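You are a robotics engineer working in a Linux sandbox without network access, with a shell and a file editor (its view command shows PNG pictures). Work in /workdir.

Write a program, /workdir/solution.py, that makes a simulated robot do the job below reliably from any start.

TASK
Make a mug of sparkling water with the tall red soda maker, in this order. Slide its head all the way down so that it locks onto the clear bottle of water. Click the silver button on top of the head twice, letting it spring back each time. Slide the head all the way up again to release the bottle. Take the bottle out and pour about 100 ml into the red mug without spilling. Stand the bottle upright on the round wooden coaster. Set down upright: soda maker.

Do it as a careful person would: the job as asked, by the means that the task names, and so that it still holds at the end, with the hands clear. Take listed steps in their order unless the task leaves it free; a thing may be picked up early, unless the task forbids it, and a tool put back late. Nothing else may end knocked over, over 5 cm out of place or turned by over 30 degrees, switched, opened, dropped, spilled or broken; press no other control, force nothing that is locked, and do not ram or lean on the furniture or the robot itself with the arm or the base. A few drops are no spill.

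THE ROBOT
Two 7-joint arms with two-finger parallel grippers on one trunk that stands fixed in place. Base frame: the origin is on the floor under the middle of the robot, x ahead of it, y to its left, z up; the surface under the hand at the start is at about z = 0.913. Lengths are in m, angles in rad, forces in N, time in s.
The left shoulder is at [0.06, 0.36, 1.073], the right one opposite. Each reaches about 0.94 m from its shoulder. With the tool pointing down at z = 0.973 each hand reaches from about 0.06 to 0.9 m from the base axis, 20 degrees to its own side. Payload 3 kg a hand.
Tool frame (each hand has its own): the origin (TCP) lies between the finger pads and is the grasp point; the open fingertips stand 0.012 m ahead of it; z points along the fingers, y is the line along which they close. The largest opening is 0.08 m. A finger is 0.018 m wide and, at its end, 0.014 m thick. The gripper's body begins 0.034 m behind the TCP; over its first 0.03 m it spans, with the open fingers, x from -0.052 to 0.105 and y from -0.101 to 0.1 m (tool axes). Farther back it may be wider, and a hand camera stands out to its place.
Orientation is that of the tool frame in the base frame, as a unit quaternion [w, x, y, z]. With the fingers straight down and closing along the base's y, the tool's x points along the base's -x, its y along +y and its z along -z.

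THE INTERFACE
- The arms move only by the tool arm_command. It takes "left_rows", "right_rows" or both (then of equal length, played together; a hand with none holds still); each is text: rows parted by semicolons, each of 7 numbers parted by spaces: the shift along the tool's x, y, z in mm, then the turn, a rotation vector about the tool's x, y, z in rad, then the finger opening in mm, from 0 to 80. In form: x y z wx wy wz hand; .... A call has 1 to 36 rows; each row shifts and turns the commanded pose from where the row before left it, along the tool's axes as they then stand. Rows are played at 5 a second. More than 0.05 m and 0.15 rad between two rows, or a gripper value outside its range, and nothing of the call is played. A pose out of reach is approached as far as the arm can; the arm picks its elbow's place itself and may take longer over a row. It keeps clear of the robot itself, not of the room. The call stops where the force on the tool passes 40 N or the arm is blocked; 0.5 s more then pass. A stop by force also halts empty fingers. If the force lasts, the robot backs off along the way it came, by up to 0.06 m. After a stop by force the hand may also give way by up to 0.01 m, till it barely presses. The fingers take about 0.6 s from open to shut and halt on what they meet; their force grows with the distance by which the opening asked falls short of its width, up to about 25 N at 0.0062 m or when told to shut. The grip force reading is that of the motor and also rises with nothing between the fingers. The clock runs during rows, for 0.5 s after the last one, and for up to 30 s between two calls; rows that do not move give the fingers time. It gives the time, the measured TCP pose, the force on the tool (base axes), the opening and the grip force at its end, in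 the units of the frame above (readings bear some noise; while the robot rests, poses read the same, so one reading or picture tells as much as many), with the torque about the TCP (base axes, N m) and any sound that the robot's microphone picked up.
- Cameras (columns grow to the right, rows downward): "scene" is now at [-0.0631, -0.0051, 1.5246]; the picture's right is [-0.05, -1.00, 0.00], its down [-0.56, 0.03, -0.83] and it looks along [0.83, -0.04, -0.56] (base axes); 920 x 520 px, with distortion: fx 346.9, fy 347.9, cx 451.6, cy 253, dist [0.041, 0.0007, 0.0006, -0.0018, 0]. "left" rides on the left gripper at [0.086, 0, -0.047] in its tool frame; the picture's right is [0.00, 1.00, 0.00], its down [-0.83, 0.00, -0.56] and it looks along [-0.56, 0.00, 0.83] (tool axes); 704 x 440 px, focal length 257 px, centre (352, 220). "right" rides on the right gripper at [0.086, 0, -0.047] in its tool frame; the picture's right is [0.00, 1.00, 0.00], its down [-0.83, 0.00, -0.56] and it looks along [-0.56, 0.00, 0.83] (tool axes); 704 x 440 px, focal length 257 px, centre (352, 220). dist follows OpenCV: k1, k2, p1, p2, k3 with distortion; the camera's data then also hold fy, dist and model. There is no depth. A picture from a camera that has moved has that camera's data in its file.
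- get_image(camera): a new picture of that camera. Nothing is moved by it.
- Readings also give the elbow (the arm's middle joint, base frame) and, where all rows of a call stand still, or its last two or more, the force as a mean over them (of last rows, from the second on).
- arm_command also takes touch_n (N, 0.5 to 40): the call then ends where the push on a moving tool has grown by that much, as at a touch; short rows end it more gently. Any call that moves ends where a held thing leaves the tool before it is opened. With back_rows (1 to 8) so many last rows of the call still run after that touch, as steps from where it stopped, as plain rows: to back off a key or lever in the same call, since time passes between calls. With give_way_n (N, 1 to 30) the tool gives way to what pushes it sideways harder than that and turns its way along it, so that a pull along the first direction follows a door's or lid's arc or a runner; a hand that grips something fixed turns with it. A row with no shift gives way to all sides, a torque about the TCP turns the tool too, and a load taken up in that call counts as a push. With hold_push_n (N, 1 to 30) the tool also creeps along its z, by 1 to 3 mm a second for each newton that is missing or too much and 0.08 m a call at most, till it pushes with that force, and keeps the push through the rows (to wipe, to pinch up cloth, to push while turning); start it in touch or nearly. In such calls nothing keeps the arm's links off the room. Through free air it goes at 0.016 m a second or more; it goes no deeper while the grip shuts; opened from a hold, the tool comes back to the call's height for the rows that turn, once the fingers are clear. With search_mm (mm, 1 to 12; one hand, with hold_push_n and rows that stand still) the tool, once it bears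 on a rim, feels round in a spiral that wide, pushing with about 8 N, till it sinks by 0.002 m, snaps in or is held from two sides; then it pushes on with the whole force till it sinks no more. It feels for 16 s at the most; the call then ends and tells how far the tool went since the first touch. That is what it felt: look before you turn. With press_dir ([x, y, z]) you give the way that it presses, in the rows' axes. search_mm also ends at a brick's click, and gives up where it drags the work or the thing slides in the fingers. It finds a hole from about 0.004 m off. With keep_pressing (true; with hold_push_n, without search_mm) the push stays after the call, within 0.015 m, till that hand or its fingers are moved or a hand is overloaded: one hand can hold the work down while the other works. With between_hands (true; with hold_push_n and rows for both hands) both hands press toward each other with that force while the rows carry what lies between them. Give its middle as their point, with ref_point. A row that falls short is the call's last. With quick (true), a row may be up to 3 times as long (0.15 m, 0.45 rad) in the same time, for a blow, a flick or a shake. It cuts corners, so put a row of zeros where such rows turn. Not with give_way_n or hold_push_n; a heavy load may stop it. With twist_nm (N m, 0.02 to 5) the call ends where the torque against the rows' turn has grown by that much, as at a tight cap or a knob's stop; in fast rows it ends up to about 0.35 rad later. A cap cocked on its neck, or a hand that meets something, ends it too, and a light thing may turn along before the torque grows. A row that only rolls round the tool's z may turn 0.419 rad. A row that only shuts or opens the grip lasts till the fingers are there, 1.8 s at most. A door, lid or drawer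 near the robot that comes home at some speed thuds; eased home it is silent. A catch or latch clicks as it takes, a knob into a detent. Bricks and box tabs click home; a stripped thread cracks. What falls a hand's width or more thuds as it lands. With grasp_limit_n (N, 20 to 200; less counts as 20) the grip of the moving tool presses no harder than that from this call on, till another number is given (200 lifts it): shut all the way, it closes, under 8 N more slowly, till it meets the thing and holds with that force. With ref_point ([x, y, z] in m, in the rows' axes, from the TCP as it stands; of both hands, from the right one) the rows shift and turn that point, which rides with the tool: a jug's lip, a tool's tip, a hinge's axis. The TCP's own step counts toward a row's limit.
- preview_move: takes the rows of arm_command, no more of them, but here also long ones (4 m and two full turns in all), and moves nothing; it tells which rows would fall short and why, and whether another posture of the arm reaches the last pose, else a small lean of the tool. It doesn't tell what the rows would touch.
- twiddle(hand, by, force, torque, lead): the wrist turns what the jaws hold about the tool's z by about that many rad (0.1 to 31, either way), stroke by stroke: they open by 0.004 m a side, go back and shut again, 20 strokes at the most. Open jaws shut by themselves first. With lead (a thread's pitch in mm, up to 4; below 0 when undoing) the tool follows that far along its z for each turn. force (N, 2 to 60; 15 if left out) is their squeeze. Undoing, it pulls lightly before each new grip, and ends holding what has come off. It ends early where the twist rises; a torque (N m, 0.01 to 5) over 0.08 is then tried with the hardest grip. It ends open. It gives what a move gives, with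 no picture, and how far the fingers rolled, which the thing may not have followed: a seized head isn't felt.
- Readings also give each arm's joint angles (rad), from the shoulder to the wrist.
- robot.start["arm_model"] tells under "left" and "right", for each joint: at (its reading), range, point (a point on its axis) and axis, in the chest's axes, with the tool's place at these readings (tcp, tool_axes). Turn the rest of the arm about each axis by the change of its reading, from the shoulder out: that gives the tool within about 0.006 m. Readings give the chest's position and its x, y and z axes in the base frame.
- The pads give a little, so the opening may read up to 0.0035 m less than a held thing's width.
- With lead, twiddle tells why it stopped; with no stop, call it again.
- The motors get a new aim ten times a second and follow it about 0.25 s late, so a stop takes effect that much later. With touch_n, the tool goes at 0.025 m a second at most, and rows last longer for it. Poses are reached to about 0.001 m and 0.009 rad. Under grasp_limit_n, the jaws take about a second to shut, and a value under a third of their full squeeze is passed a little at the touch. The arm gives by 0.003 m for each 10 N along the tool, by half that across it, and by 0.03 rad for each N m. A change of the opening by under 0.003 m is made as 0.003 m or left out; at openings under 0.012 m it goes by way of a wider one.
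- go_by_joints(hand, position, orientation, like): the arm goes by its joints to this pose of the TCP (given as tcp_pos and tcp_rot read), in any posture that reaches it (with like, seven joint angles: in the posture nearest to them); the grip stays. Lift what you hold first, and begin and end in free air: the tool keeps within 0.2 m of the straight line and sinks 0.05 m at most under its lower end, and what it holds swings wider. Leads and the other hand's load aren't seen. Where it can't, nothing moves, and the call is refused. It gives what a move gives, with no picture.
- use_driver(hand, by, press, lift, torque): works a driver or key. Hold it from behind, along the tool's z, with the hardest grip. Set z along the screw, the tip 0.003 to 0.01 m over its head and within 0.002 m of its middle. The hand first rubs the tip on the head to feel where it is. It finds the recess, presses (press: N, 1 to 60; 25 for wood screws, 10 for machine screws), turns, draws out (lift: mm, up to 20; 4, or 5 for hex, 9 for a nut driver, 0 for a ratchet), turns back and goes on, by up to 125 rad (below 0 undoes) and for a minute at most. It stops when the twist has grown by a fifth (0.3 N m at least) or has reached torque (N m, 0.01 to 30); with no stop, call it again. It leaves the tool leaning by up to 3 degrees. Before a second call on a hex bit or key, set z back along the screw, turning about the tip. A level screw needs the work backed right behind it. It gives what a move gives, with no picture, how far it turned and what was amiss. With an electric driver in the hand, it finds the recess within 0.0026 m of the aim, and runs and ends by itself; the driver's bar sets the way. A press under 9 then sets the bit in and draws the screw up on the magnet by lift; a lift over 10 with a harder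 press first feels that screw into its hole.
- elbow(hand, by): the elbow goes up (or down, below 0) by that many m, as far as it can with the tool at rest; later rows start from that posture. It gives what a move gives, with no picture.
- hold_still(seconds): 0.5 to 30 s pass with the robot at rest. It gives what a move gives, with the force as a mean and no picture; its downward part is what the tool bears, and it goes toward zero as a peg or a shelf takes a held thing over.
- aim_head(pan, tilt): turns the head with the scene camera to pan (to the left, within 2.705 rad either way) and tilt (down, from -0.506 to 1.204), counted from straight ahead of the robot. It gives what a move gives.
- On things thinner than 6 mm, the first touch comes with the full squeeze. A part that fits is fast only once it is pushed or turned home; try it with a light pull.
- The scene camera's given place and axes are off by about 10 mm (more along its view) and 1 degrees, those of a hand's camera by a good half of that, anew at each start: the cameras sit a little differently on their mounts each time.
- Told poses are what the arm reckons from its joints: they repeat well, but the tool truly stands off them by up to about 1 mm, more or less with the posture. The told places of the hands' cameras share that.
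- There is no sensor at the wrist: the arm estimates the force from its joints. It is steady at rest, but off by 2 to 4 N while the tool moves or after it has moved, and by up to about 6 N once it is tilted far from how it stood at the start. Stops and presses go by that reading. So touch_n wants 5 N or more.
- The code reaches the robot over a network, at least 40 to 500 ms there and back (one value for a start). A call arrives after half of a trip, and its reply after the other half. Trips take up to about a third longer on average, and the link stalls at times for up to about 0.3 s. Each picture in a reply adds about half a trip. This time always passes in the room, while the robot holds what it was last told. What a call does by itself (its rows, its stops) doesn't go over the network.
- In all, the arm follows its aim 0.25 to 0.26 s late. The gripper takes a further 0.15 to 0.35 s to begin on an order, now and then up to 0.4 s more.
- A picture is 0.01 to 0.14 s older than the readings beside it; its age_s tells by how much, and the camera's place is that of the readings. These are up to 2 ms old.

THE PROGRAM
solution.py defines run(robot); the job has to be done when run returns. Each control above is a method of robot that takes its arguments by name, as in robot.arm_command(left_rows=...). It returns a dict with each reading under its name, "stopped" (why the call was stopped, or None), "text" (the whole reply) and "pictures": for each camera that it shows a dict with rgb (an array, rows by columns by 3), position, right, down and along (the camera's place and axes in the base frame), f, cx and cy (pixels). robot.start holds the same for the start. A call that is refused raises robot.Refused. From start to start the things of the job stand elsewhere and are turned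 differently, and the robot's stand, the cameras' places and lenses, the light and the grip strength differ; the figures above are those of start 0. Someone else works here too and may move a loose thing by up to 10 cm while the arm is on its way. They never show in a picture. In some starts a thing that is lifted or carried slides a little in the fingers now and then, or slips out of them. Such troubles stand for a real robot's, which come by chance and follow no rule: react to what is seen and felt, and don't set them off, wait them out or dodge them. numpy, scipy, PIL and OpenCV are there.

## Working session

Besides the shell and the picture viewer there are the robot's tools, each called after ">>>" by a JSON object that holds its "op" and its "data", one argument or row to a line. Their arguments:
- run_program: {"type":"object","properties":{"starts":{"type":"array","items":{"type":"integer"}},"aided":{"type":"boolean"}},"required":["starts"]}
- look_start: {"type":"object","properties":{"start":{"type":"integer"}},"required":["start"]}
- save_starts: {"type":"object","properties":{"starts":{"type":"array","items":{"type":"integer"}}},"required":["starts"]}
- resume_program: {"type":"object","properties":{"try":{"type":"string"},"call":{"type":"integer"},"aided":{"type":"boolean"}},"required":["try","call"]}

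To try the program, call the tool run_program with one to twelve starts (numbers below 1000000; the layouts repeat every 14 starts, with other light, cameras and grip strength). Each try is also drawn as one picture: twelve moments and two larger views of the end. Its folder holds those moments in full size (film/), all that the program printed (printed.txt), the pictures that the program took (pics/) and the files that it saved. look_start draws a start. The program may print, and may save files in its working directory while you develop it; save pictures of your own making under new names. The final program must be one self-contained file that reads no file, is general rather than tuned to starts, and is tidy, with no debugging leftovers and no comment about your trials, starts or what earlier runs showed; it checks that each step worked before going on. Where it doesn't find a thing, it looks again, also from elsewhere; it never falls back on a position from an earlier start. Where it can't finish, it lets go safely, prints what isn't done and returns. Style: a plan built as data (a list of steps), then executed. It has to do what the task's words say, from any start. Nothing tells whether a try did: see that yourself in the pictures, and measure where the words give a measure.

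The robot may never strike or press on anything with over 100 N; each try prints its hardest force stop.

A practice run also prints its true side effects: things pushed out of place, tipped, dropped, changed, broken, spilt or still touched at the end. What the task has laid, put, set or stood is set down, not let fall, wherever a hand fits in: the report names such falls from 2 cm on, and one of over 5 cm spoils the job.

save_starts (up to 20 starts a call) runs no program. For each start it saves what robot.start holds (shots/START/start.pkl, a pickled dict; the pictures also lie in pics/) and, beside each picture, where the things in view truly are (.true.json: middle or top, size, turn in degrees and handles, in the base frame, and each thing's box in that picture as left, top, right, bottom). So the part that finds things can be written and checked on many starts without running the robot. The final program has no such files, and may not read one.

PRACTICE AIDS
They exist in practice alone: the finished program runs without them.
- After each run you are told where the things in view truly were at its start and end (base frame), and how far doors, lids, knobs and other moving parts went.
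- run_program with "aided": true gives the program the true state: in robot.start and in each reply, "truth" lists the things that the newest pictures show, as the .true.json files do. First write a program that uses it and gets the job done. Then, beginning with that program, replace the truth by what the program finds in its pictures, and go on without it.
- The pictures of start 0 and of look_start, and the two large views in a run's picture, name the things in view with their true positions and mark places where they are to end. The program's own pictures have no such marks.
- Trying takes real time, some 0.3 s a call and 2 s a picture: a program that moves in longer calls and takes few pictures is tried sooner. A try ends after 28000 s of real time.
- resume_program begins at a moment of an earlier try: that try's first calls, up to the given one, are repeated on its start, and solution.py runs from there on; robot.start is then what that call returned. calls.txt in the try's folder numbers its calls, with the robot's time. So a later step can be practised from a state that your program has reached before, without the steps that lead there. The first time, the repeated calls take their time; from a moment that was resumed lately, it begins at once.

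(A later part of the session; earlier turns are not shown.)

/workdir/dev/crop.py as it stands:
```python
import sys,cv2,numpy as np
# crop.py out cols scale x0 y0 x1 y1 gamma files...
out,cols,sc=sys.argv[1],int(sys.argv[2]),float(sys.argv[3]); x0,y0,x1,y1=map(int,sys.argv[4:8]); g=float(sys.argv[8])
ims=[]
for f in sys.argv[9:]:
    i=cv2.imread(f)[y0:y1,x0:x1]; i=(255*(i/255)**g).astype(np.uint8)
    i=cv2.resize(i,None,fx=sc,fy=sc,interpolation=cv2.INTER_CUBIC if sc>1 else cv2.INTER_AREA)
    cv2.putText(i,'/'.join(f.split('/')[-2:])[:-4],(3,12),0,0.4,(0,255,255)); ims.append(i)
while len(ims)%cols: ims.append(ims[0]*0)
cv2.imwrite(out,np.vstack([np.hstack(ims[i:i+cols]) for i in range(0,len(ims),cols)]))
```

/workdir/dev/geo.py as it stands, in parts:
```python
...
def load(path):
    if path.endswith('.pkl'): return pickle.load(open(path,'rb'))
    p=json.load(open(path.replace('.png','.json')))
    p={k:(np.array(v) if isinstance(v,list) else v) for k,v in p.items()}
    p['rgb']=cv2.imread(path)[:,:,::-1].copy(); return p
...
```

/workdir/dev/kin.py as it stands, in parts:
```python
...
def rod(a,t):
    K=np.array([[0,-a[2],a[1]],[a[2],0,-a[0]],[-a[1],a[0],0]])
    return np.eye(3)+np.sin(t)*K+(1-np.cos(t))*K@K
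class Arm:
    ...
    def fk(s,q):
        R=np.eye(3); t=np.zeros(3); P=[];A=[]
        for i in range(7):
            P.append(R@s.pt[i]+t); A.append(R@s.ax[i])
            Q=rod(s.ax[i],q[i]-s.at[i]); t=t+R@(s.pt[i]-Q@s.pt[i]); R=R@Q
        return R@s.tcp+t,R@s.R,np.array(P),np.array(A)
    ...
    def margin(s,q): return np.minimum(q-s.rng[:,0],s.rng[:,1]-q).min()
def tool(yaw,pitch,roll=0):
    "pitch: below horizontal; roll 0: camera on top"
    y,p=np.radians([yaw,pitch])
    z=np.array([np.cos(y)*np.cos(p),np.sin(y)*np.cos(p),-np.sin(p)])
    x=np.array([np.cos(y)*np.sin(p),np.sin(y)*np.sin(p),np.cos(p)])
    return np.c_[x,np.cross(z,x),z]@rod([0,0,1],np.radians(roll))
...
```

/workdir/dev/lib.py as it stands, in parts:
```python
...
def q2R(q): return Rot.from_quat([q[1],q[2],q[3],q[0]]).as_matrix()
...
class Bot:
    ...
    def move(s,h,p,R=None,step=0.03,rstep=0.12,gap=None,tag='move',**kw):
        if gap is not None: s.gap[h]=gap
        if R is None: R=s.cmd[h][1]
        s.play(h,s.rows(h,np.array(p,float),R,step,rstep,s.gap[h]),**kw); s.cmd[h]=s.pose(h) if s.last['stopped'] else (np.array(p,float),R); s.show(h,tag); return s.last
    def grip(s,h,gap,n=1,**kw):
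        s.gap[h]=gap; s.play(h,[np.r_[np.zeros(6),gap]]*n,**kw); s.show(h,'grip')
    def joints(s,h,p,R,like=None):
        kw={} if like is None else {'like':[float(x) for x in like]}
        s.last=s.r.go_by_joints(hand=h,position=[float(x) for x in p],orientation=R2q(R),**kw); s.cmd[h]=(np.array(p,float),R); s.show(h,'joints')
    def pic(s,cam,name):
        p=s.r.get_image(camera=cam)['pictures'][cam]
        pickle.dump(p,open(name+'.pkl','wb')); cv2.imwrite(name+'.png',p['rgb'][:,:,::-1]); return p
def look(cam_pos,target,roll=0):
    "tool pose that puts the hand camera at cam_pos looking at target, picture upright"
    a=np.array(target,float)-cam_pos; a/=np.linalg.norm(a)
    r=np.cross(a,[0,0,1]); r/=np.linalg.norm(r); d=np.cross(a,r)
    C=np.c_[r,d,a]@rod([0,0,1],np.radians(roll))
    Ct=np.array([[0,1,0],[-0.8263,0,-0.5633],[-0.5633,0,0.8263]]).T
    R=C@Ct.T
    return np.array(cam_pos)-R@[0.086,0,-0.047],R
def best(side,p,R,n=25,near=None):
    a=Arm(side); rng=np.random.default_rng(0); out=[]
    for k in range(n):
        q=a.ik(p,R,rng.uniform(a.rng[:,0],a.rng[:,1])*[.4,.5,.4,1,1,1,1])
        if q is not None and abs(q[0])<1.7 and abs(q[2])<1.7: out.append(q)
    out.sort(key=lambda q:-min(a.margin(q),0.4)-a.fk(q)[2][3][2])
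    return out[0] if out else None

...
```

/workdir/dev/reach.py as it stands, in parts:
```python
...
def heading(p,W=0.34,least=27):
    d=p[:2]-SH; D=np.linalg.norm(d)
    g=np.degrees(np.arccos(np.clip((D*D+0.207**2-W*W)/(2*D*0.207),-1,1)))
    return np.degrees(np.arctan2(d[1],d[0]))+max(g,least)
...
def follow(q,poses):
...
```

View /workdir/dev/m1.png

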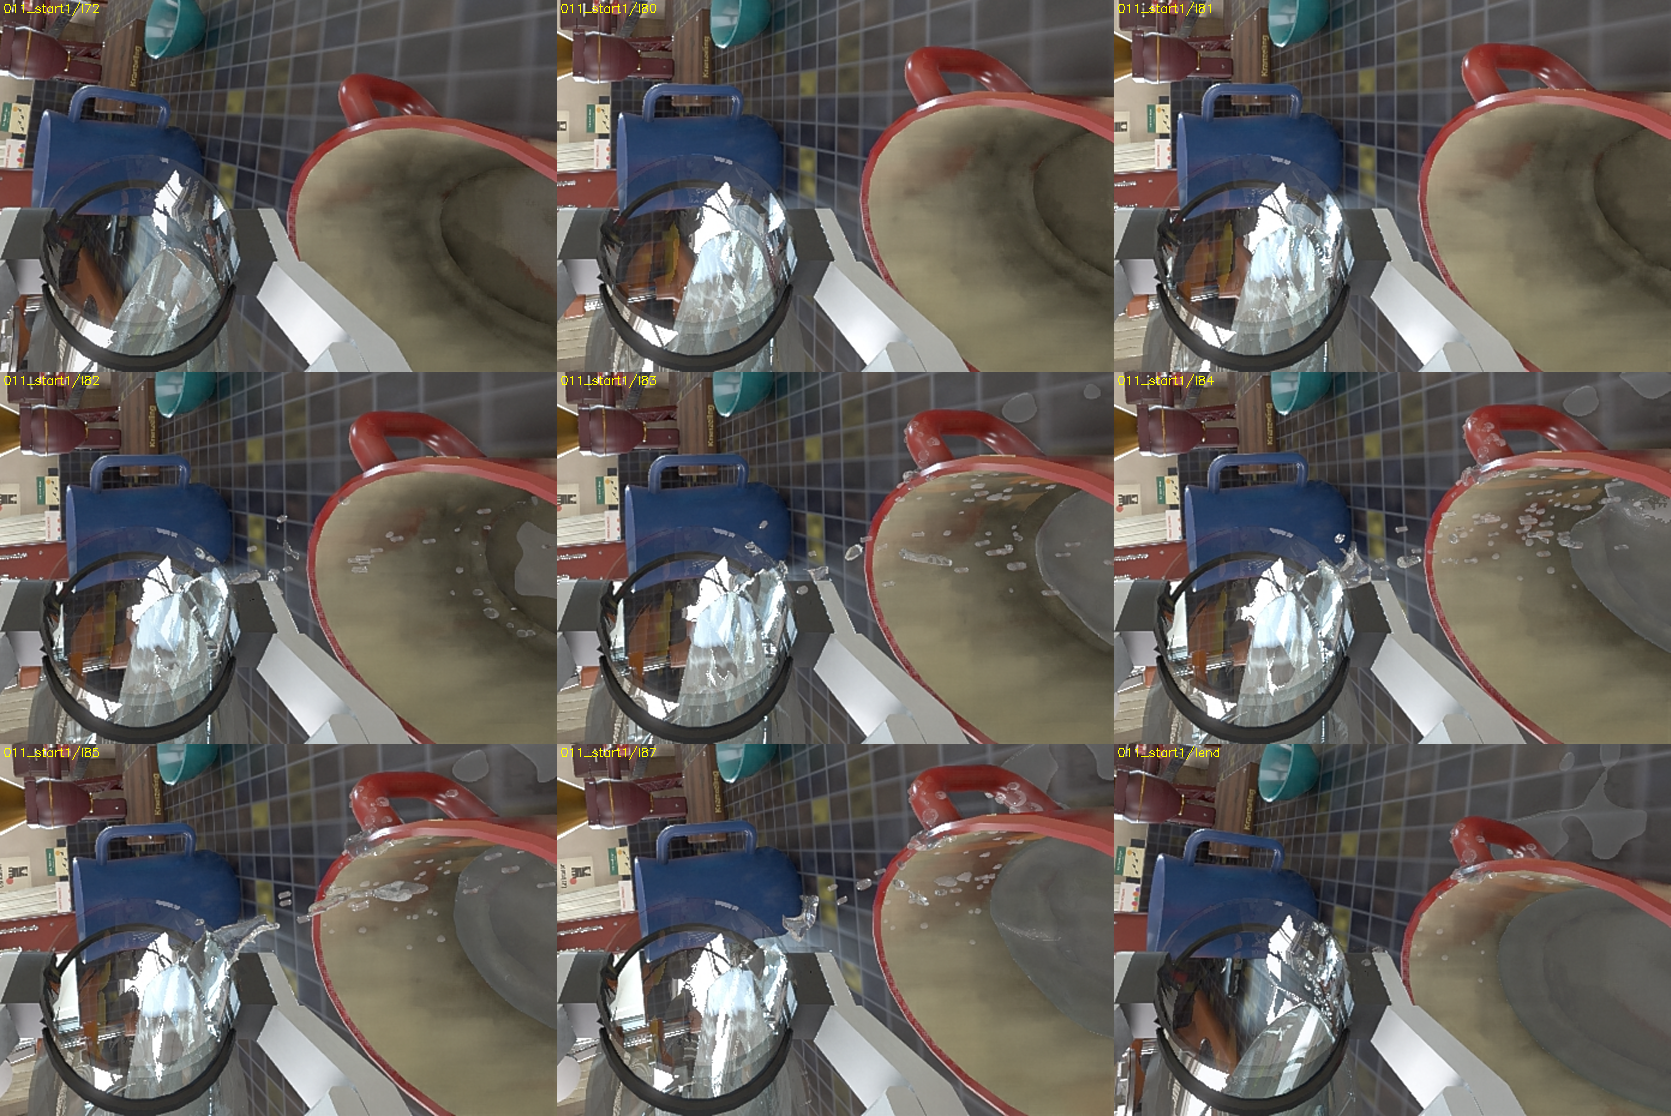

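```bash
cd /workdir; cat > solution.py <<'EOF'
import sys,json; sys.path.insert(0,'/workdir/dev')
from lib import *
from reach import heading
def run(robot):
    P=json.load(open('/workdir/dev/par.json')); print(P)
    b=Bot(robot); h='left'; b.show=lambda *a:None
    def get(n):
        l=[t for t in b.last['truth'] if t['name']==n]
        return min(l,key=lambda t:t['centre'][0]) if l else None
    def note(tag):
        l=b.last; p,R=b.pose(h); t=get('soda maker bottle')
        print(tag,t and np.round(R.T@(np.array(t['centre'])-p)*1000).astype(int).tolist(),t and t['tilt'],l[h+'_finger_gap'],l['stopped'] or '',end=' | ')
    c=np.array([.78,-.07,0]); m=np.array([0.295,-0.211,0]); up=np.array([0,0,1.])
    GZ,SH,AL,FWD,BACK,Z=[P[k] for k in 'gz short al fwd back z'.split()]
    R=tool(-18,0); f=R[:,2]
    b.move(h,c-0.03*f+up*GZ,R); b.move(h,c-SH*f+up*GZ,step=0.006)
    b.grip(h,0); note('grip')
    b.move(h,c-SH*f+up*(GZ+.005),step=0.003); note('lift')
    b.move(h,c+[-0.13,0,1.147],step=0.015)
    b.move(h,c+[-0.34,0.02,1.16],step=0.02)
    y=heading(m,0.38,35); R0=tool(y,0); f=R0[:,2]; r=R0[:,1]
    b.move(h,m-R0[:,1]*0.12+up*1.25,R0,step=0.025); note('carry')
    def pose(t,back,z,al):
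        T=rod(f,np.radians(t)); R=T@rod(up,np.radians(-al))@R0
        return m+FWD*f-back*r+z*up-T@((1.153-GZ)*up+0.025*r)-SH*R[:,2],R
    b.move(h,*pose(45,0.04,1.17,AL),step=0.02,rstep=0.08); note(45)
    b.move(h,*pose(72,BACK,Z,AL),step=0.015,rstep=0.06); note(72); b.pic('left','l72')
    for t in [80,81,82,83,84,85,86]:
        b.move(h,*pose(t,BACK,Z,AL),step=0.005,rstep=0.02)
        b.last=robot.hold_still(seconds=2)
        if t in(82,83,85,86): b.pic('left','l%d'%t)
    note(86)
    b.move(h,*pose(72,BACK,Z,AL),step=0.015,rstep=0.1); b.last=robot.hold_still(seconds=2); b.pic('left','lend')
    b.move(h,*pose(45,0.04,1.17,AL),step=0.02,rstep=0.08)
    b.move(h,*pose(0,0.10,1.25,0),step=0.02,rstep=0.08); note(0)
    b.move(h,[0.42,0.15,1.25],tool(25,0),step=0.025); robot.aim_head(pan=-0.5,tilt=1.0); b.pic('scene','send')
EOF
echo '{"gz":1.135,"short":0.005,"al":6,"fwd":-0.003,"back":0.010,"z":1.06}' > dev/par.json
```

```text
(no output)
```

>>> {"op": "resume_program", "data": {
  "try": "010_start1",
  "call": 3,
  "aided": true
}}

```text
start 1: the program ran to its end; ended at 61 s after 36 calls; force stops 1, the hardest at 40 N; side effects: soda bottle is still touched; picture: runs/012_start1/film.png
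truly, at the start (base frame, m): soda maker head middle [0.786, -0.07, 1.266], slid to 0.0 (shut 0.0, open 0.083); soda maker button middle [0.78, -0.07, 1.297], slid to -0.0 (shut 0.0, open 0.004); soda maker bottle middle [0.78, -0.07, 1.043], turned -90.0 degrees; mug middle [0.295, -0.211, 0.961], turned -58.0 degrees; coaster middle [0.412, 0.222, 0.916], turned 157.0 degrees
truly, at the end (base frame, m): soda maker head middle [0.786, -0.07, 1.266], slid to 0.0001 (shut 0.0, open 0.083); soda maker button middle [0.78, -0.07, 1.297], slid to -0.0 (shut 0.0, open 0.004); soda maker bottle middle [0.425, 0.15, 1.156], turned -47.0 degrees; mug middle [0.297, -0.214, 0.961], turned -58.0 degrees; coaster middle [0.412, 0.222, 0.916], turned 157.0 degrees; press glass middle [0.56, 0.06, 0.956], turned -90.0 degrees; orange half middle [0.55, 0.17, 0.931], turned -90.0 degrees; citrus press lever middle [0.822, 0.16, 1.316], turned to -75.0 degrees (shut -75.0, open 0.0); water pitcher middle [0.564, -0.187, 0.998], turned -110.0 degrees
truly, parts that move: soda maker head slides from 0 (shut) to 83 (open) mm: 0 at the start, 0 to 0.1 on the way, 0.1 at the end; soda maker button slides from 0 (shut) to 4 (open) mm: -0 at the start, -0 to -0 on the way, -0 at the end; citrus press lever turns from -75 (shut) to 0 (open) degrees: -75 at the start, -75 to -75 on the way, -75 at the end; coffee mill crank turns from 0 (shut) to 360 (open) degrees: -0 at the start, -0 to -0 on the way, -0 at the end
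{'gz': 1.135, 'short': 0.005, 'al': 6, 'fwd': -0.003, 'back': 0.01, 'z': 1.06}
grip [-92, 0, 6] 0 0.0528  | lift [-92, 0, 6] 0 0.0528  | carry [-93, 1, 6] 0 0.0528  | 45 [-93, 5, 6] 42 0.0521  | 72 [-94, 3, 6] 64 0.0521 stopped in row 8 (left hand): the force on the tool passed its limit at 40 N (the readings are from after the stop); the commanded pose is now the measured one | 86 [-93, 4, 6] 83 0.0521  | 0 [-93, 4, 6] 2 0.0521  |
```

```bash
cd /workdir; d=$(ls -d runs/012*); python dev/crop.py dev/m1.png 3 1.2 240 130 704 440 0.8 $(for t in l82 l83 l85 l86 lend send; do echo $d/$t.png; done)
```

```text
(no output)
```

View /workdir/dev/m1.png

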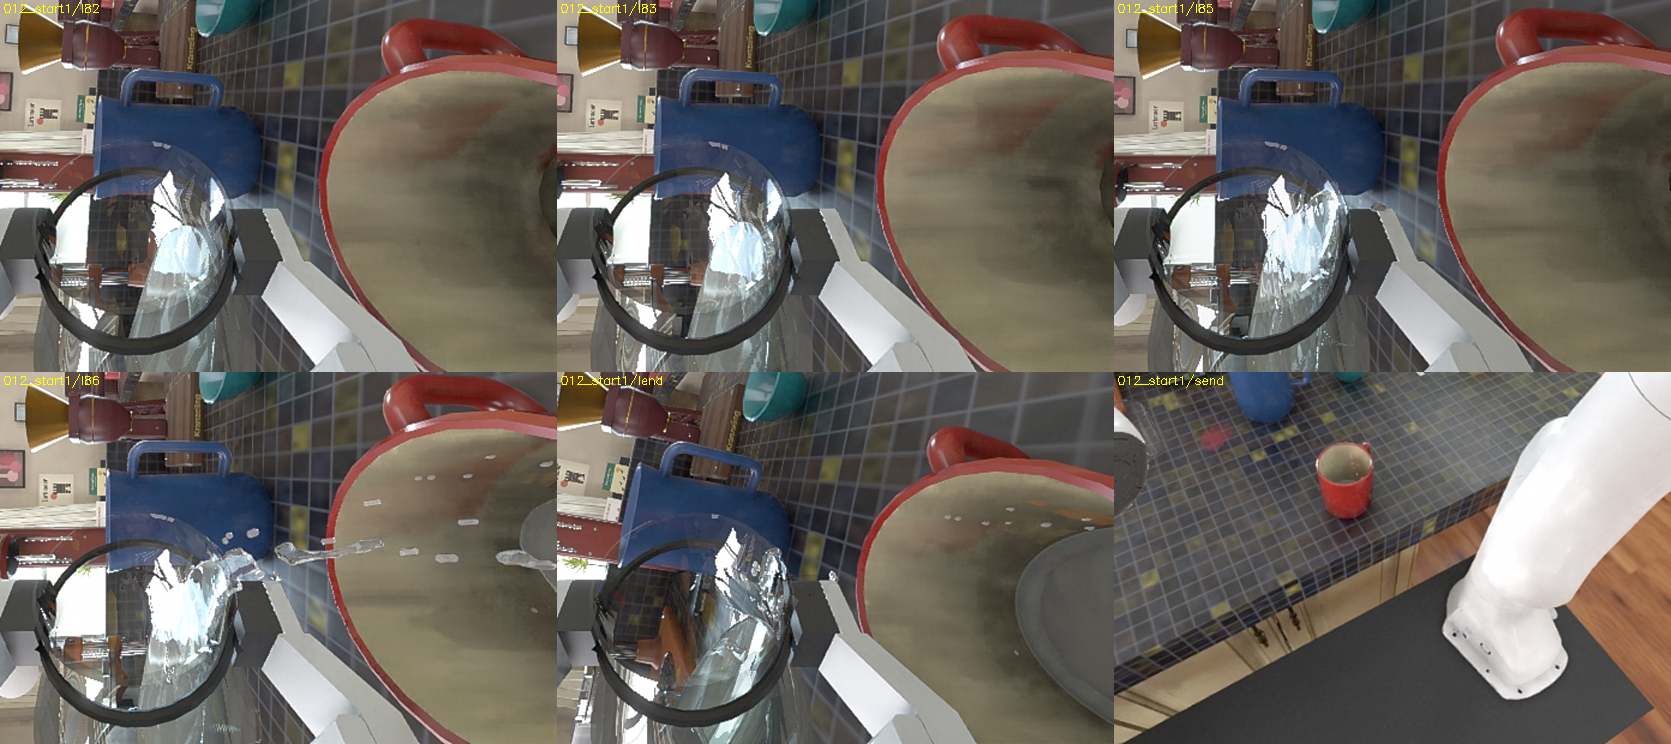

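```bash
cd /workdir; cat > /tmp/t.py <<'EOF'
import sys; sys.path.insert(0,'/workdir/dev')
from lib import *
from reach import heading
m=np.array([0.295,-0.211,0]); up=np.array([0,0,1.]); y=heading(m,0.38,35); print(y)
for a in [0,20,40]:
  for roll in [180,135,225,90,270]:
    d=tool(y-a,0)[:,2]
    p,R=look(m+0.15*d+up*1.09,m+up*1.05,roll); q=best('right',p,R)
    A=Arm('right')
    print(a,roll,p,None if q is None else (np.round(q,2),round(A.margin(q),2),A.fk(q)[2][5]))
EOF
python /tmp/t.py
```

```text
-32.629959341789586
0 180 [ 0.3406 -0.2402  1.1106] (array([ 0.02, -0.45,  0.07,  2.43,  0.44,  1.75, -2.55]), np.float64(0.61), array([ 0.3815, -0.3246,  1.315 ]))
0 135 [ 0.3265 -0.2686  1.098 ] (array([ 0.2 , -0.61, -0.34,  2.66,  0.58,  1.6 , -3.25]), np.float64(0.38), array([ 0.3267, -0.4193,  1.2649]))
0 225 [ 0.3605 -0.2155  1.098 ] (array([ 0.32, -0.1 , -0.05,  2.15,  0.27,  1.98, -1.81]), np.float64(0.88), array([ 0.4748, -0.2477,  1.2889]))
0 90 [ 0.3263 -0.284   1.0675] (array([-0.83, -0.33,  0.44,  2.65,  0.89,  2.  ,  1.91]), np.float64(0.16), array([ 0.3579, -0.4716,  1.1875]))
0 270 [ 0.3743 -0.2089  1.0675] (array([ 0.25,  0.26,  0.03,  1.95,  0.29,  2.26, -1.18]), np.float64(0.86), array([ 0.5592, -0.2217,  1.195 ]))
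20 180 [ 0.3279 -0.2541  1.1106] (array([-0.11, -0.62,  0.08,  2.58,  0.57,  1.68, -2.37]), np.float64(0.46), array([ 0.3322, -0.3612,  1.3083]))
20 135 [ 0.3049 -0.2759  1.098 ] (array([-0.13, -0.87, -0.15,  2.86,  0.74,  1.54, -3.11]), np.float64(0.18), array([ 0.2475, -0.4248,  1.2565]))
20 225 [ 0.355  -0.2376  1.098 ] (array([-0.04, -0.21,  0.13,  2.28,  0.43,  1.91, -1.68]), np.float64(0.75), array([ 0.4496, -0.318 ,  1.2855]))
20 90 [ 0.2994 -0.2903  1.0675] (array([-1.21, -0.72,  0.61,  2.89,  1.1 ,  2.17,  1.92]), np.float64(0.15), array([ 0.2646, -0.4775,  1.1873]))
20 270 [ 0.3703 -0.2361  1.0675] (array([ 0.03,  0.15,  0.05,  2.11,  0.46,  2.17, -1.06]), np.float64(0.93), array([ 0.5372, -0.3215,  1.1918]))
40 180 [ 0.3112 -0.2627  1.1106] (array([-0.83, -0.98,  0.53,  2.69,  0.89,  1.95, -2.43]), np.float64(0.35), array([ 0.2818, -0.3606,  1.3109]))
40 135 [ 0.2821 -0.2753  1.098 ] (array([-1.17, -1.43,  0.47,  2.99,  1.17,  2.24, -3.22]), np.float64(0.05), array([ 0.1838, -0.3919,  1.2634]))
40 225 [ 0.3423 -0.2565  1.098 ] (array([-0.21, -0.37,  0.15,  2.45,  0.58,  1.84, -1.55]), np.float64(0.59), array([ 0.3991, -0.3743,  1.2809]))
40 90 [ 0.2721 -0.287   1.0675] None
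40 270 [ 0.3572 -0.2604  1.0675] (array([-0.05,  0.01, -0.05,  2.31,  0.62,  2.06, -0.97]), np.float64(0.73), array([ 0.4811, -0.4034,  1.1889]))
```

```bash
cd /workdir; python - <<'EOF'
s=open('solution.py').read()
s=s.replace("    R=tool(-18,0); f=R[:,2]\n","    pp,RR=look(m+0.2*tool(-42,0)[:,2]+up*1.10,m+up*1.06,180); b.joints('right',pp+[0,0,.15],RR,best('right',pp,RR))\n    R=tool(-18,0); f=R[:,2]\n")
s=s.replace("note(72); b.pic('left','l72')","note(72); b.pic('left','l72'); b.move('right',pp,RR)")
s=s.replace("""    for t in [80,81,82,83,84,85,86]:
        b.move(h,*pose(t,BACK,Z,AL),step=0.005,rstep=0.02)
        b.last=robot.hold_still(seconds=2)
        if t in(82,83,85,86): b.pic('left','l%d'%t)
""","""    for t in P['tilts']:
        b.move(h,*pose(t,BACK,Z,AL),step=0.005,rstep=0.02); b.pic('right','a%d'%t)
        b.last=robot.hold_still(seconds=1); b.pic('right','b%d'%t); b.pic('left','l%d'%t)
        b.last=robot.hold_still(seconds=1.5); b.pic('right','c%d'%t)
""")
s=s.replace("    b.move(h,*pose(45,0.04,1.17,AL),step=0.02,rstep=0.08)\n","    b.move('right',pp+[0,0,.15],RR); b.move(h,*pose(45,0.04,1.17,AL),step=0.02,rstep=0.08)\n")
open('solution.py','w').write(s)
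EOF
echo '{"gz":1.139,"short":0.004,"al":0,"fwd":-0.005,"back":0.010,"z":1.10,"tilts":[82,83,85,87]}' > dev/par.json
```

```text
(no output)
```

>>> {"op": "resume_program", "data": {
  "try": "010_start1",
  "call": 3,
  "aided": true
}}

```text
start 1: the program ran to its end; ended at 66 s after 49 calls; force stops 0; side effects: soda bottle is still touched; picture: runs/013_start1/film.png
truly, at the start (base frame, m): soda maker head middle [0.786, -0.07, 1.266], slid to 0.0 (shut 0.0, open 0.083); soda maker button middle [0.78, -0.07, 1.297], slid to -0.0 (shut 0.0, open 0.004); soda maker bottle middle [0.78, -0.07, 1.043], turned -90.0 degrees; mug middle [0.295, -0.211, 0.961], turned -58.0 degrees; coaster middle [0.412, 0.222, 0.916], turned 157.0 degrees
truly, at the end (base frame, m): soda maker head middle [0.786, -0.07, 1.266], slid to 0.0001 (shut 0.0, open 0.083); soda maker bottle middle [0.423, 0.15, 1.152], turned -47.0 degrees; mug middle [0.295, -0.211, 0.961], turned -58.0 degrees; coaster middle [0.412, 0.222, 0.916], turned 157.0 degrees; press glass middle [0.56, 0.06, 0.956], turned -90.0 degrees; orange half middle [0.55, 0.17, 0.931], turned -90.0 degrees; water pitcher middle [0.564, -0.187, 0.998], turned -110.0 degrees; orange half middle [0.56, 0.26, 0.931], turned -90.0 degrees; grounds cup middle [0.57, -0.35, 0.938], turned -90.0 degrees; lemon half middle [0.54, 0.35, 0.931], turned -90.0 degrees; citrus press lever middle [0.822, 0.16, 1.316], turned to -75.0 degrees (shut -75.0, open 0.0); teaspoon middle [0.558, -0.47, 0.918], turned -82.0 degrees; coffee mill hopper middle [0.81, -0.32, 1.171], turned -90.0 degrees
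truly, parts that move: soda maker head slides from 0 (shut) to 83 (open) mm: 0 at the start, 0 to 0.1 on the way, 0.1 at the end; soda maker button slides from 0 (shut) to 4 (open) mm: -0 at the start, -0 to -0 on the way, -0 at the end; citrus press lever turns from -75 (shut) to 0 (open) degrees: -75 at the start, -75 to -75 on the way, -75 at the end; coffee mill crank turns from 0 (shut) to 360 (open) degrees: -0 at the start, -0 to -0 on the way, -0 at the end
{'gz': 1.139, 'short': 0.004, 'al': 0, 'fwd': -0.005, 'back': 0.01, 'z': 1.1, 'tilts': [82, 83, 85, 87]}
grip [-96, 1, 5] 0 0.0502  | lift [-97, 1, 5] 0 0.0502  | carry [-97, 1, 4] 0 0.0502  | 45 [-96, 1, 5] 44 0.0498  | 72 [-97, 0, 4] 71 0.0498  | 86 [-98, 1, 4] 86 0.0498  | 0 [-97, 2, 5] 1 0.0498  |
```

```bash
cd /workdir; d=$(ls -d runs/013*); python dev/crop.py dev/m1.png 6 1.9 272 110 432 320 0.8 $(for t in 82 83 85 87; do echo $d/a$t.png $d/b$t.png $d/c$t.png; done)
```

```text
(no output)
```

View /workdir/dev/m1.png

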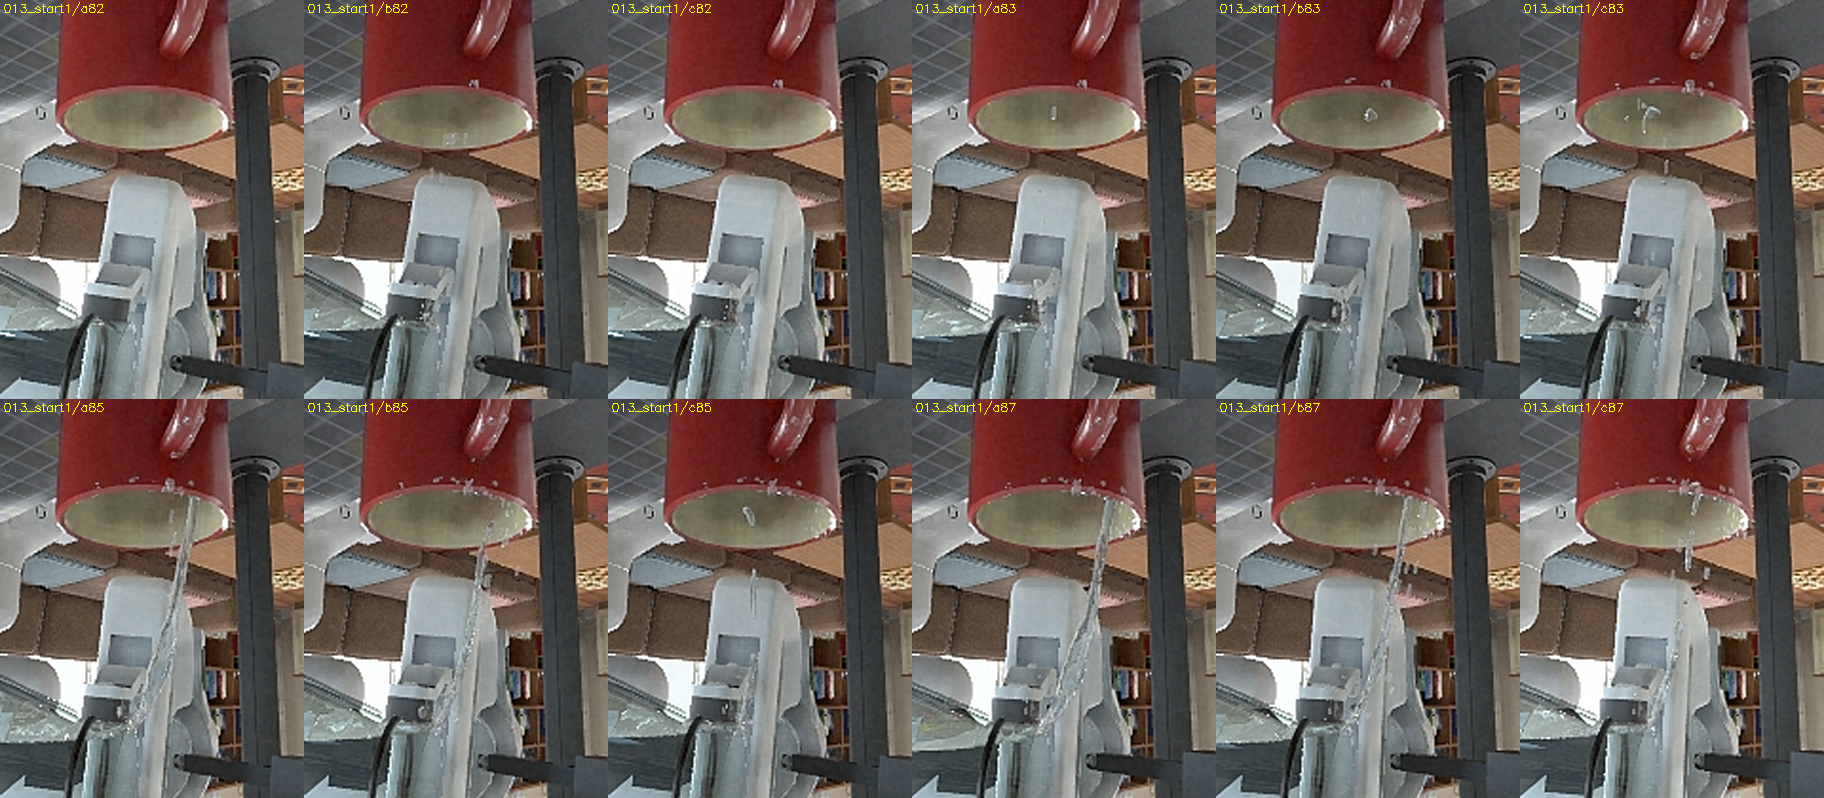

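```bash
cd /workdir; d=$(ls -d runs/013*); python dev/crop.py dev/m1.png 3 1.2 240 100 704 440 0.8 $(for t in l82 l83 l85 l87 lend send; do echo $d/$t.png; done)
```

```text
(no output)
```

View /workdir/dev/m1.png

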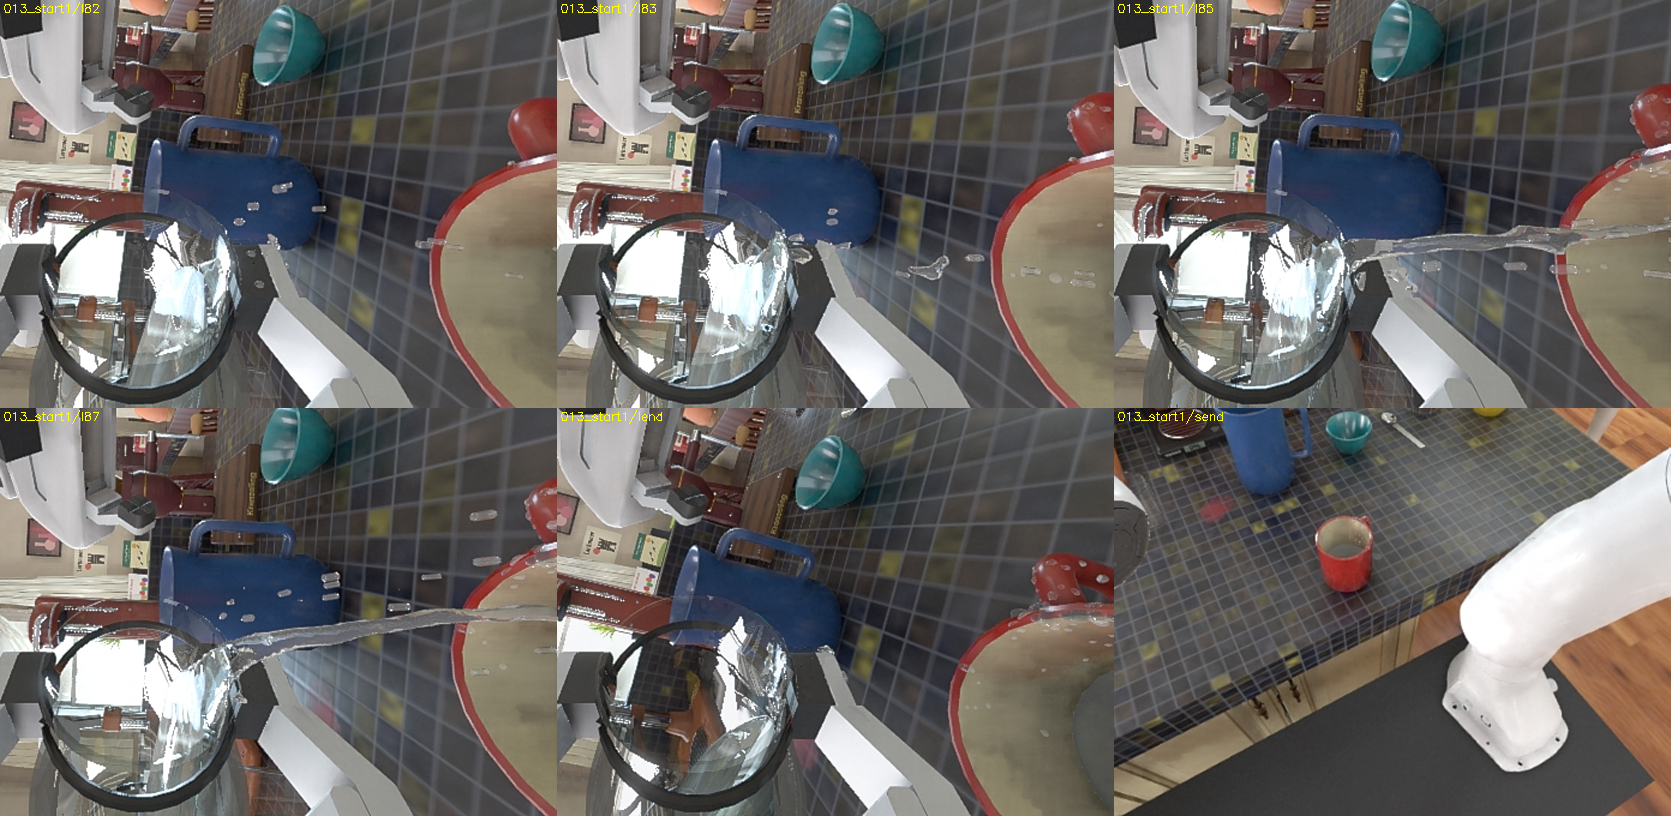

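```bash
cd /workdir; python dev/crop.py dev/m1.png 3 1.25 100 260 604 440 1 $(for i in 0 1 2 3 4 5 6 7 8 9 10 11; do echo shots/$i/pics/000_left.png; done); python - <<'EOF'
import json,numpy as np,pickle,sys
sys.path.insert(0,'dev')
from lib import *
for i in range(8):
    s=pickle.load(open(f'shots/{i}/start.pkl','rb')); p=s['pictures']['left']; R=q2R(s['left_tcp_rot'])
    print(i,p['rgb'].shape,p['f'],p['cx'],p['cy'],R.T@(np.array(p['position'])-s['left_tcp_pos']),R.T@p['along'],[k for k in p if k not in('rgb','position','right','down','along','f','cx','cy')],s['left_tcp_pos'],s['right_tcp_pos'])
print(s['arm_model']['left']['range'])
EOF
```

```text
0 (440, 704, 3) 256.8 352.0 220.0 [ 0.0854 -0.0003 -0.0482] [-0.5633  0.0006  0.8263] ['age_s'] [0.5731, 0.3599, 1.306] [0.2793, -0.1866, 1.5309]
1 (440, 704, 3) 256.8 352.0 220.0 [ 0.0853 -0.0004 -0.0479] [-0.5629 -0.0002  0.8267] ['age_s'] [0.3146, 0.1193, 1.5303] [0.2927, -0.1627, 1.5304]
2 (440, 704, 3) 256.8 352.0 220.0 [ 0.0861  0.0001 -0.0478] [-0.5613 -0.0007  0.8275] ['age_s'] [0.2946, 0.1616, 1.531] [0.3107, -0.1289, 1.5303]
3 (440, 704, 3) 256.8 352.0 220.0 [ 0.0855 -0.0008 -0.048 ] [-0.5628  0.0004  0.8266] ['age_s'] [0.2541, 0.2193, 1.5313] [0.5728, -0.36, 1.3072]
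4 (440, 704, 3) 256.8 352.0 220.0 [ 0.086  -0.0005 -0.048 ] [-0.5613 -0.0009  0.8276] ['age_s'] [0.3065, 0.1378, 1.5308] [0.2988, -0.1549, 1.5312]
5 (440, 704, 3) 256.8 352.0 220.0 [ 0.086  -0.0003 -0.048 ] [-0.5632  0.0002  0.8263] ['age_s'] [0.5732, 0.3602, 1.3062] [0.2758, -0.1913, 1.5309]
6 (440, 704, 3) 256.8 352.0 220.0 [ 0.0853 -0.0001 -0.0479] [-0.5614  0.0014  0.8275] ['age_s'] [0.5733, 0.3594, 1.3067] [0.2742, -0.1947, 1.5305]
7 (440, 704, 3) 256.8 352.0 220.0 [ 0.0854  0.0004 -0.0481] [-0.5624  0.0007  0.8268] ['age_s'] [0.3176, 0.109, 1.5303] [0.2952, -0.1594, 1.5303]
[[-2.86234, 2.86234], [-1.72788, 1.72788], [-2.86234, 2.86234], [0.10472, 3.03687], [-2.86234, 2.86234], [-0.57596, 3.12414], [-3.64774, 2.07694]]
```

View /workdir/dev/m1.png

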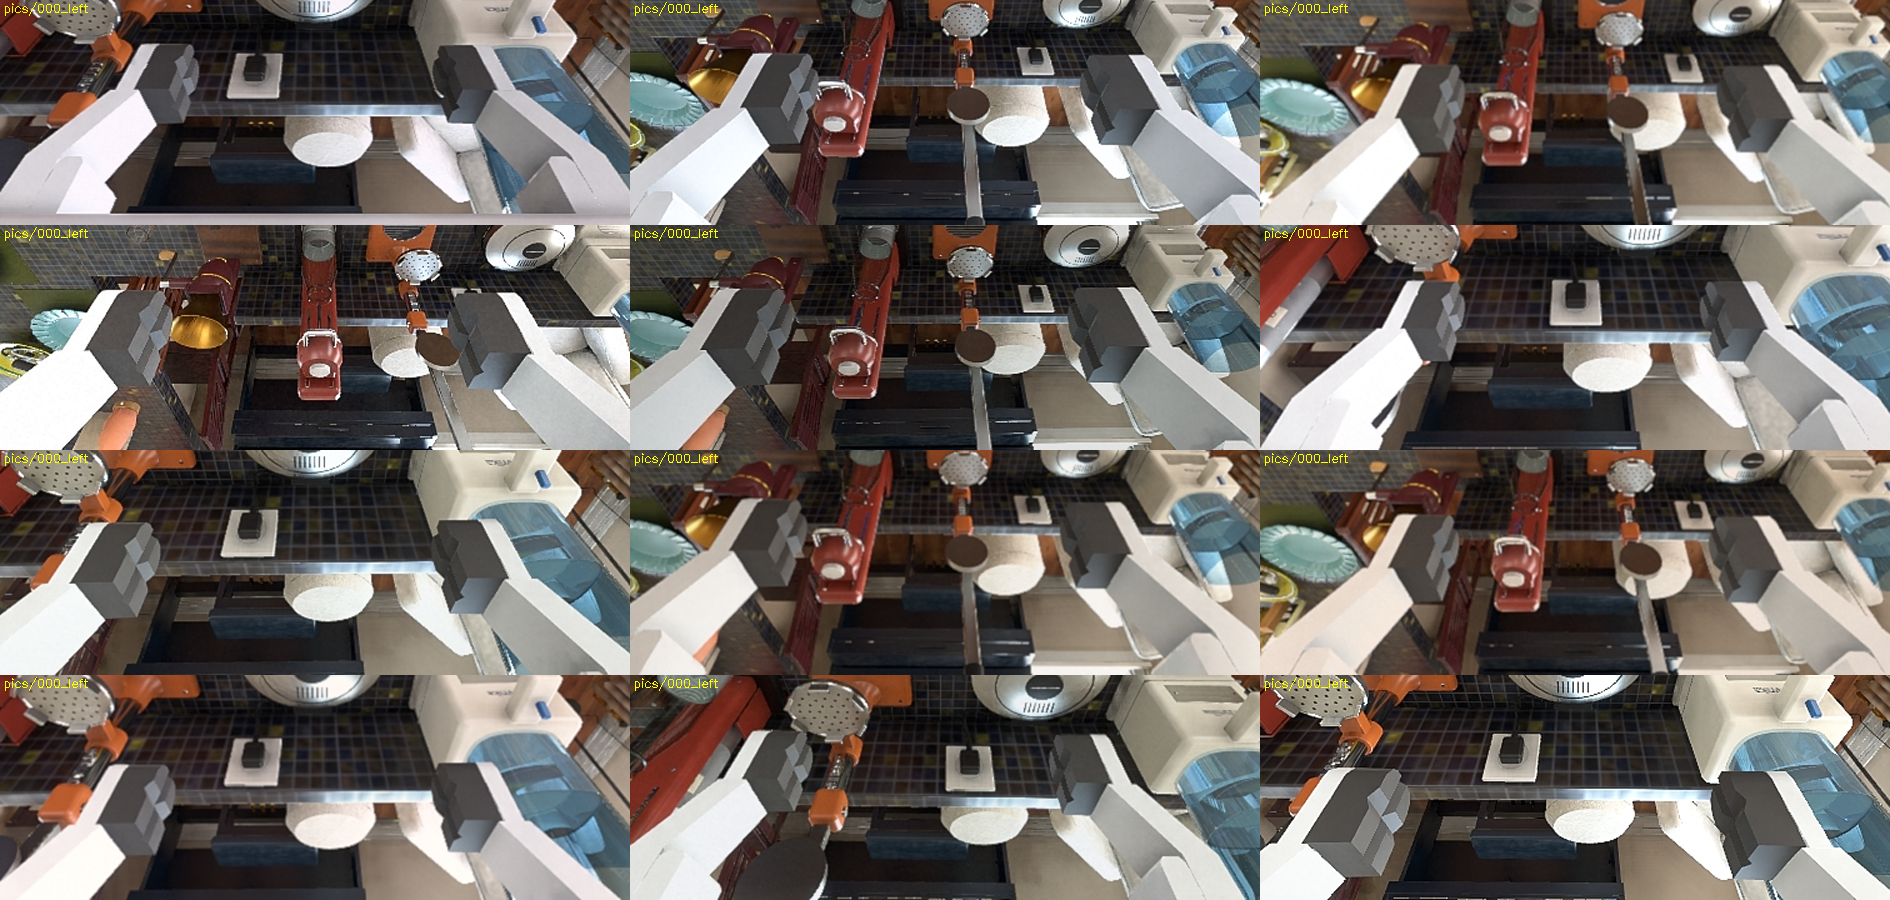

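```bash
cd /workdir; cat > solution.py <<'EOF'
import sys,json; sys.path.insert(0,'/workdir/dev')
from lib import *
from reach import heading
def run(robot):
    b=Bot(robot); h='left'; b.show=lambda *a:None
    def get(n):
        l=[t for t in b.last['truth'] if t['name']==n]
        return min(l,key=lambda t:t['centre'][0]) if l else None
    def note(tag):
        l=b.last; p,R=b.pose(h); t=get('soda maker bottle')
        print(tag,t and np.round(R.T@(np.array(t['centre'])-p)*1000).astype(int).tolist(),end=' ')
    up=np.array([0,0,1.]); b.gap[h]=0
    p0,R0=b.pose(h); t=get('soda maker bottle'); s=np.array(t['centre'])*[1,1,0]
    b.move(h,[p0[0],p0[1],1.125],R0); b.move(h,[p0[0],p0[1],1.118],step=0.002,touch_n=6); b.grip(h,80)
    for yaw,gz in [(-32.6,1.119),(-14.6,1.119),(-23.6,1.119),(-32.6,1.117)]:
        s=np.array(get('soda maker bottle')['centre'])*[1,1,0]; yaw+=get('soda maker bottle')['yaw']+105
        R0=tool(yaw,0); f=R0[:,2]
        b.move(h,s-0.02*f+up*gz,R0); b.move(h,s-0.004*f+up*gz,step=0.006); b.grip(h,0); print('\n',yaw,gz,b.last['left_finger_gap'],end=' ')
        b.move(h,s+up*1.2); note('up')
        for al in [8,12,16,20,24,28]:
            b.move(h,s+up*1.2,tool(yaw,0,77)@rod([1,0,0],np.radians(-al)),rstep=0.08); b.last=robot.hold_still(seconds=2); note(al)
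            p,R=b.pose(h)
            if (R.T@(np.array(get('soda maker bottle')['centre'])-p))[2]>0.009: break
        b.move(h,s+up*1.2,R0,rstep=0.08); b.move(h,s+up*1.128); b.move(h,s+up*1.115,step=0.002,touch_n=6); b.grip(h,80)
        b.move(h,s-0.03*f+up*1.12)
EOF
```

```text
(no output)
```

>>> {"op": "resume_program", "data": {
  "try": "010_start1",
  "call": 11,
  "aided": true
}}

```text
start 1: the program ran to its end; ended at 141 s after 67 calls; force stops 0; side effects: none; picture: runs/014_start1/film.png
truly, at the start (base frame, m): soda maker head middle [0.786, -0.07, 1.266], slid to 0.0 (shut 0.0, open 0.083); soda maker button middle [0.78, -0.07, 1.297], slid to -0.0 (shut 0.0, open 0.004); soda maker bottle middle [0.78, -0.07, 1.043], turned -90.0 degrees; mug middle [0.295, -0.211, 0.961], turned -58.0 degrees; coaster middle [0.412, 0.222, 0.916], turned 157.0 degrees
truly, at the end (base frame, m): soda maker head middle [0.786, -0.07, 1.266], slid to 0.0001 (shut 0.0, open 0.083); soda maker button middle [0.78, -0.07, 1.297], slid to -0.0 (shut 0.0, open 0.004); soda maker bottle middle [0.399, -0.143, 1.023], turned -121.0 degrees; mug middle [0.295, -0.211, 0.961], turned -58.0 degrees; coaster middle [0.412, 0.222, 0.916], turned 157.0 degrees; water pitcher middle [0.564, -0.187, 0.998], turned -110.0 degrees; press glass middle [0.56, 0.06, 0.956], turned -90.0 degrees; grounds cup middle [0.57, -0.35, 0.938], turned -90.0 degrees; orange half middle [0.55, 0.17, 0.931], turned -90.0 degrees; teaspoon middle [0.558, -0.47, 0.918], turned -82.0 degrees
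truly, parts that move: soda maker head slides from 0 (shut) to 83 (open) mm: 0 at the start, 0 to 0.1 on the way, 0.1 at the end; soda maker button slides from 0 (shut) to 4 (open) mm: -0 at the start, -0 to -0 on the way, -0 at the end

 -32.6 1.119 0.0505 up [-96, 1, 4] 8 [-97, 1, 4] 12 [-96, 1, 4] 16 [-96, 1, 4] 20 [-96, 1, 5] 24 [-97, 1, 5] 28 [-97, 0, 9] 
 -14.6 1.119 0.0528 up [-96, 0, 6] 8 [-97, 1, 6] 12 [-68, 5, 78] 
 -41.6 1.119 0.0521 up [-96, 1, 4] 8 [-97, 1, 4] 12 [-97, 0, 4] 16 [-97, 0, 4] 20 [-97, 1, 4] 24 [-97, 0, 14] 
 -49.6 1.117 0.0513 up [-95, 1, 11] 8 [-96, 2, 11]
```

```bash
cd /workdir; cat > /tmp/t.py <<'EOF'
import sys; sys.path.insert(0,'/workdir/dev')
from reach import *
np.set_printoptions(precision=2)
up=np.array([0,0,1.])
for c in [(.78,-.17),(.78,-.07),(.78,.03),(.78,.23),(.83,-.02),(.83,.08),(.83,-.12),(.78,.13),(.72,-.25)]:
  c=np.r_[c,0]; b=np.degrees(np.arctan2(c[1]-.36,c[0]-.06))
  for g in (-18,18):
    f=tool(g,0)[:,2]; X=np.array([1.,0,0])
    q=A.ik(c-.22*X+up*1.37,tool(g,0),[0.7,0.3,-0.3,1.8,-2.4,0.6,-0.4]); out=[]
    if q is None: print(c,g,'no start'); continue
    for name,poses in [('view',[(c-.11*X+up*1.345,tool(g,20))]),('head',[(c-.072*X+up*1.3,tool(g,0)),(c-.072*X+up*1.195,tool(g,0))]),
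       ('btn',[(c-.11*X+up*1.27,tool(g,20)),(c-.004*f+up*1.245,tool(g,22)),(c-.004*f+up*1.227,tool(g,22))]),
       ('lift',[(c-.115*X+up*1.245,tool(g,0)),(c-.115*X+up*1.16,tool(g,0)),(c-.072*X+up*1.16,tool(g,0)),(c-.072*X+up*1.255,tool(g,0))]),
       ('grasp',[(c-.12*X+up*1.14,tool(g,0)),(c+up*1.14,tool(g,0))]),('out',[(c-.14*X+up*1.145,tool(g,0)),(c-.14*X+up*1.31,tool(g,0))])]:
        q,w=follow(q,poses)
        if q is None: out.append(name+' FAIL'); break
        out.append('%s %.2f/%d'%(name,*w))
    print(c[:2],g,'rel',round(g-b),out)
EOF
python /tmp/t.py
```

```text
[ 0.78 -0.17] -18 rel 18 ['view 1.00/6', 'head 0.71/5', 'btn 0.84/6', 'lift 0.69/5', 'grasp 0.66/5', 'out 0.67/5']
[ 0.78 -0.17] 18 rel 54 ['view 0.46/4', 'head 0.63/4', 'btn FAIL']
[ 0.78 -0.07] -18 rel 13 ['view 0.85/6', 'head 0.36/5', 'btn 0.54/5', 'lift 0.30/5', 'grasp 0.26/5', 'out 0.26/5']
[ 0.78 -0.07] 18 rel 49 ['view 1.20/4', 'head 1.17/5', 'btn 0.94/4', 'lift 1.16/4', 'grasp 1.00/2', 'out 1.08/2']
[0.78 0.03] -18 rel 7 ['view 0.70/6', 'head 0.08/5', 'btn 0.19/5', 'lift FAIL']
[0.78 0.03] 18 rel 43 ['view 1.14/4', 'head 1.02/5', 'btn 1.13/5', 'lift 1.00/5', 'grasp 0.99/5', 'out 0.99/4']
[0.78 0.23] -18 rel -8 ['view 0.12/6', 'head FAIL']
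[0.78 0.23] 18 rel 28 ['view 0.80/4', 'head 0.66/5', 'btn 0.79/5', 'lift 0.62/5', 'grasp 0.60/5', 'out 0.61/5']
[ 0.83 -0.02] -18 rel 8 ['view 0.71/6', 'head 0.18/5', 'btn 0.32/5', 'lift FAIL']
[ 0.83 -0.02] 18 rel 44 ['view 1.20/4', 'head 1.15/5', 'btn 0.86/4', 'lift 1.11/4', 'grasp 0.94/2', 'out 1.03/2']
[0.83 0.08] -18 rel 2 ['view 0.56/6', 'head FAIL']
[0.83 0.08] 18 rel 38 ['view 1.15/4', 'head 0.97/5', 'btn 1.09/5', 'lift 0.94/5', 'grasp 0.92/5', 'out 0.92/5']
[ 0.83 -0.12] -18 rel 14 ['view 0.87/6', 'head 0.59/5', 'btn 0.64/6', 'lift 0.04/6', 'grasp 0.03/6', 'out 0.02/6']
[ 0.83 -0.12] 18 rel 50 ['view 0.62/4', 'head 0.71/4', 'btn FAIL']
[0.78 0.13] -18 rel 0 ['view 0.50/6', 'head FAIL']
[0.78 0.13] 18 rel 36 ['view 0.93/4', 'head 0.85/5', 'btn 0.97/5', 'lift 0.82/5', 'grasp 0.81/5', 'out 0.79/4']
[ 0.72 -0.25] -18 rel 25 ['view 1.05/4', 'head 0.89/5', 'btn 0.76/4', 'lift 0.86/5', 'grasp 0.83/5', 'out 0.84/5']
[ 0.72 -0.25] 18 rel 61 ['view FAIL']
```

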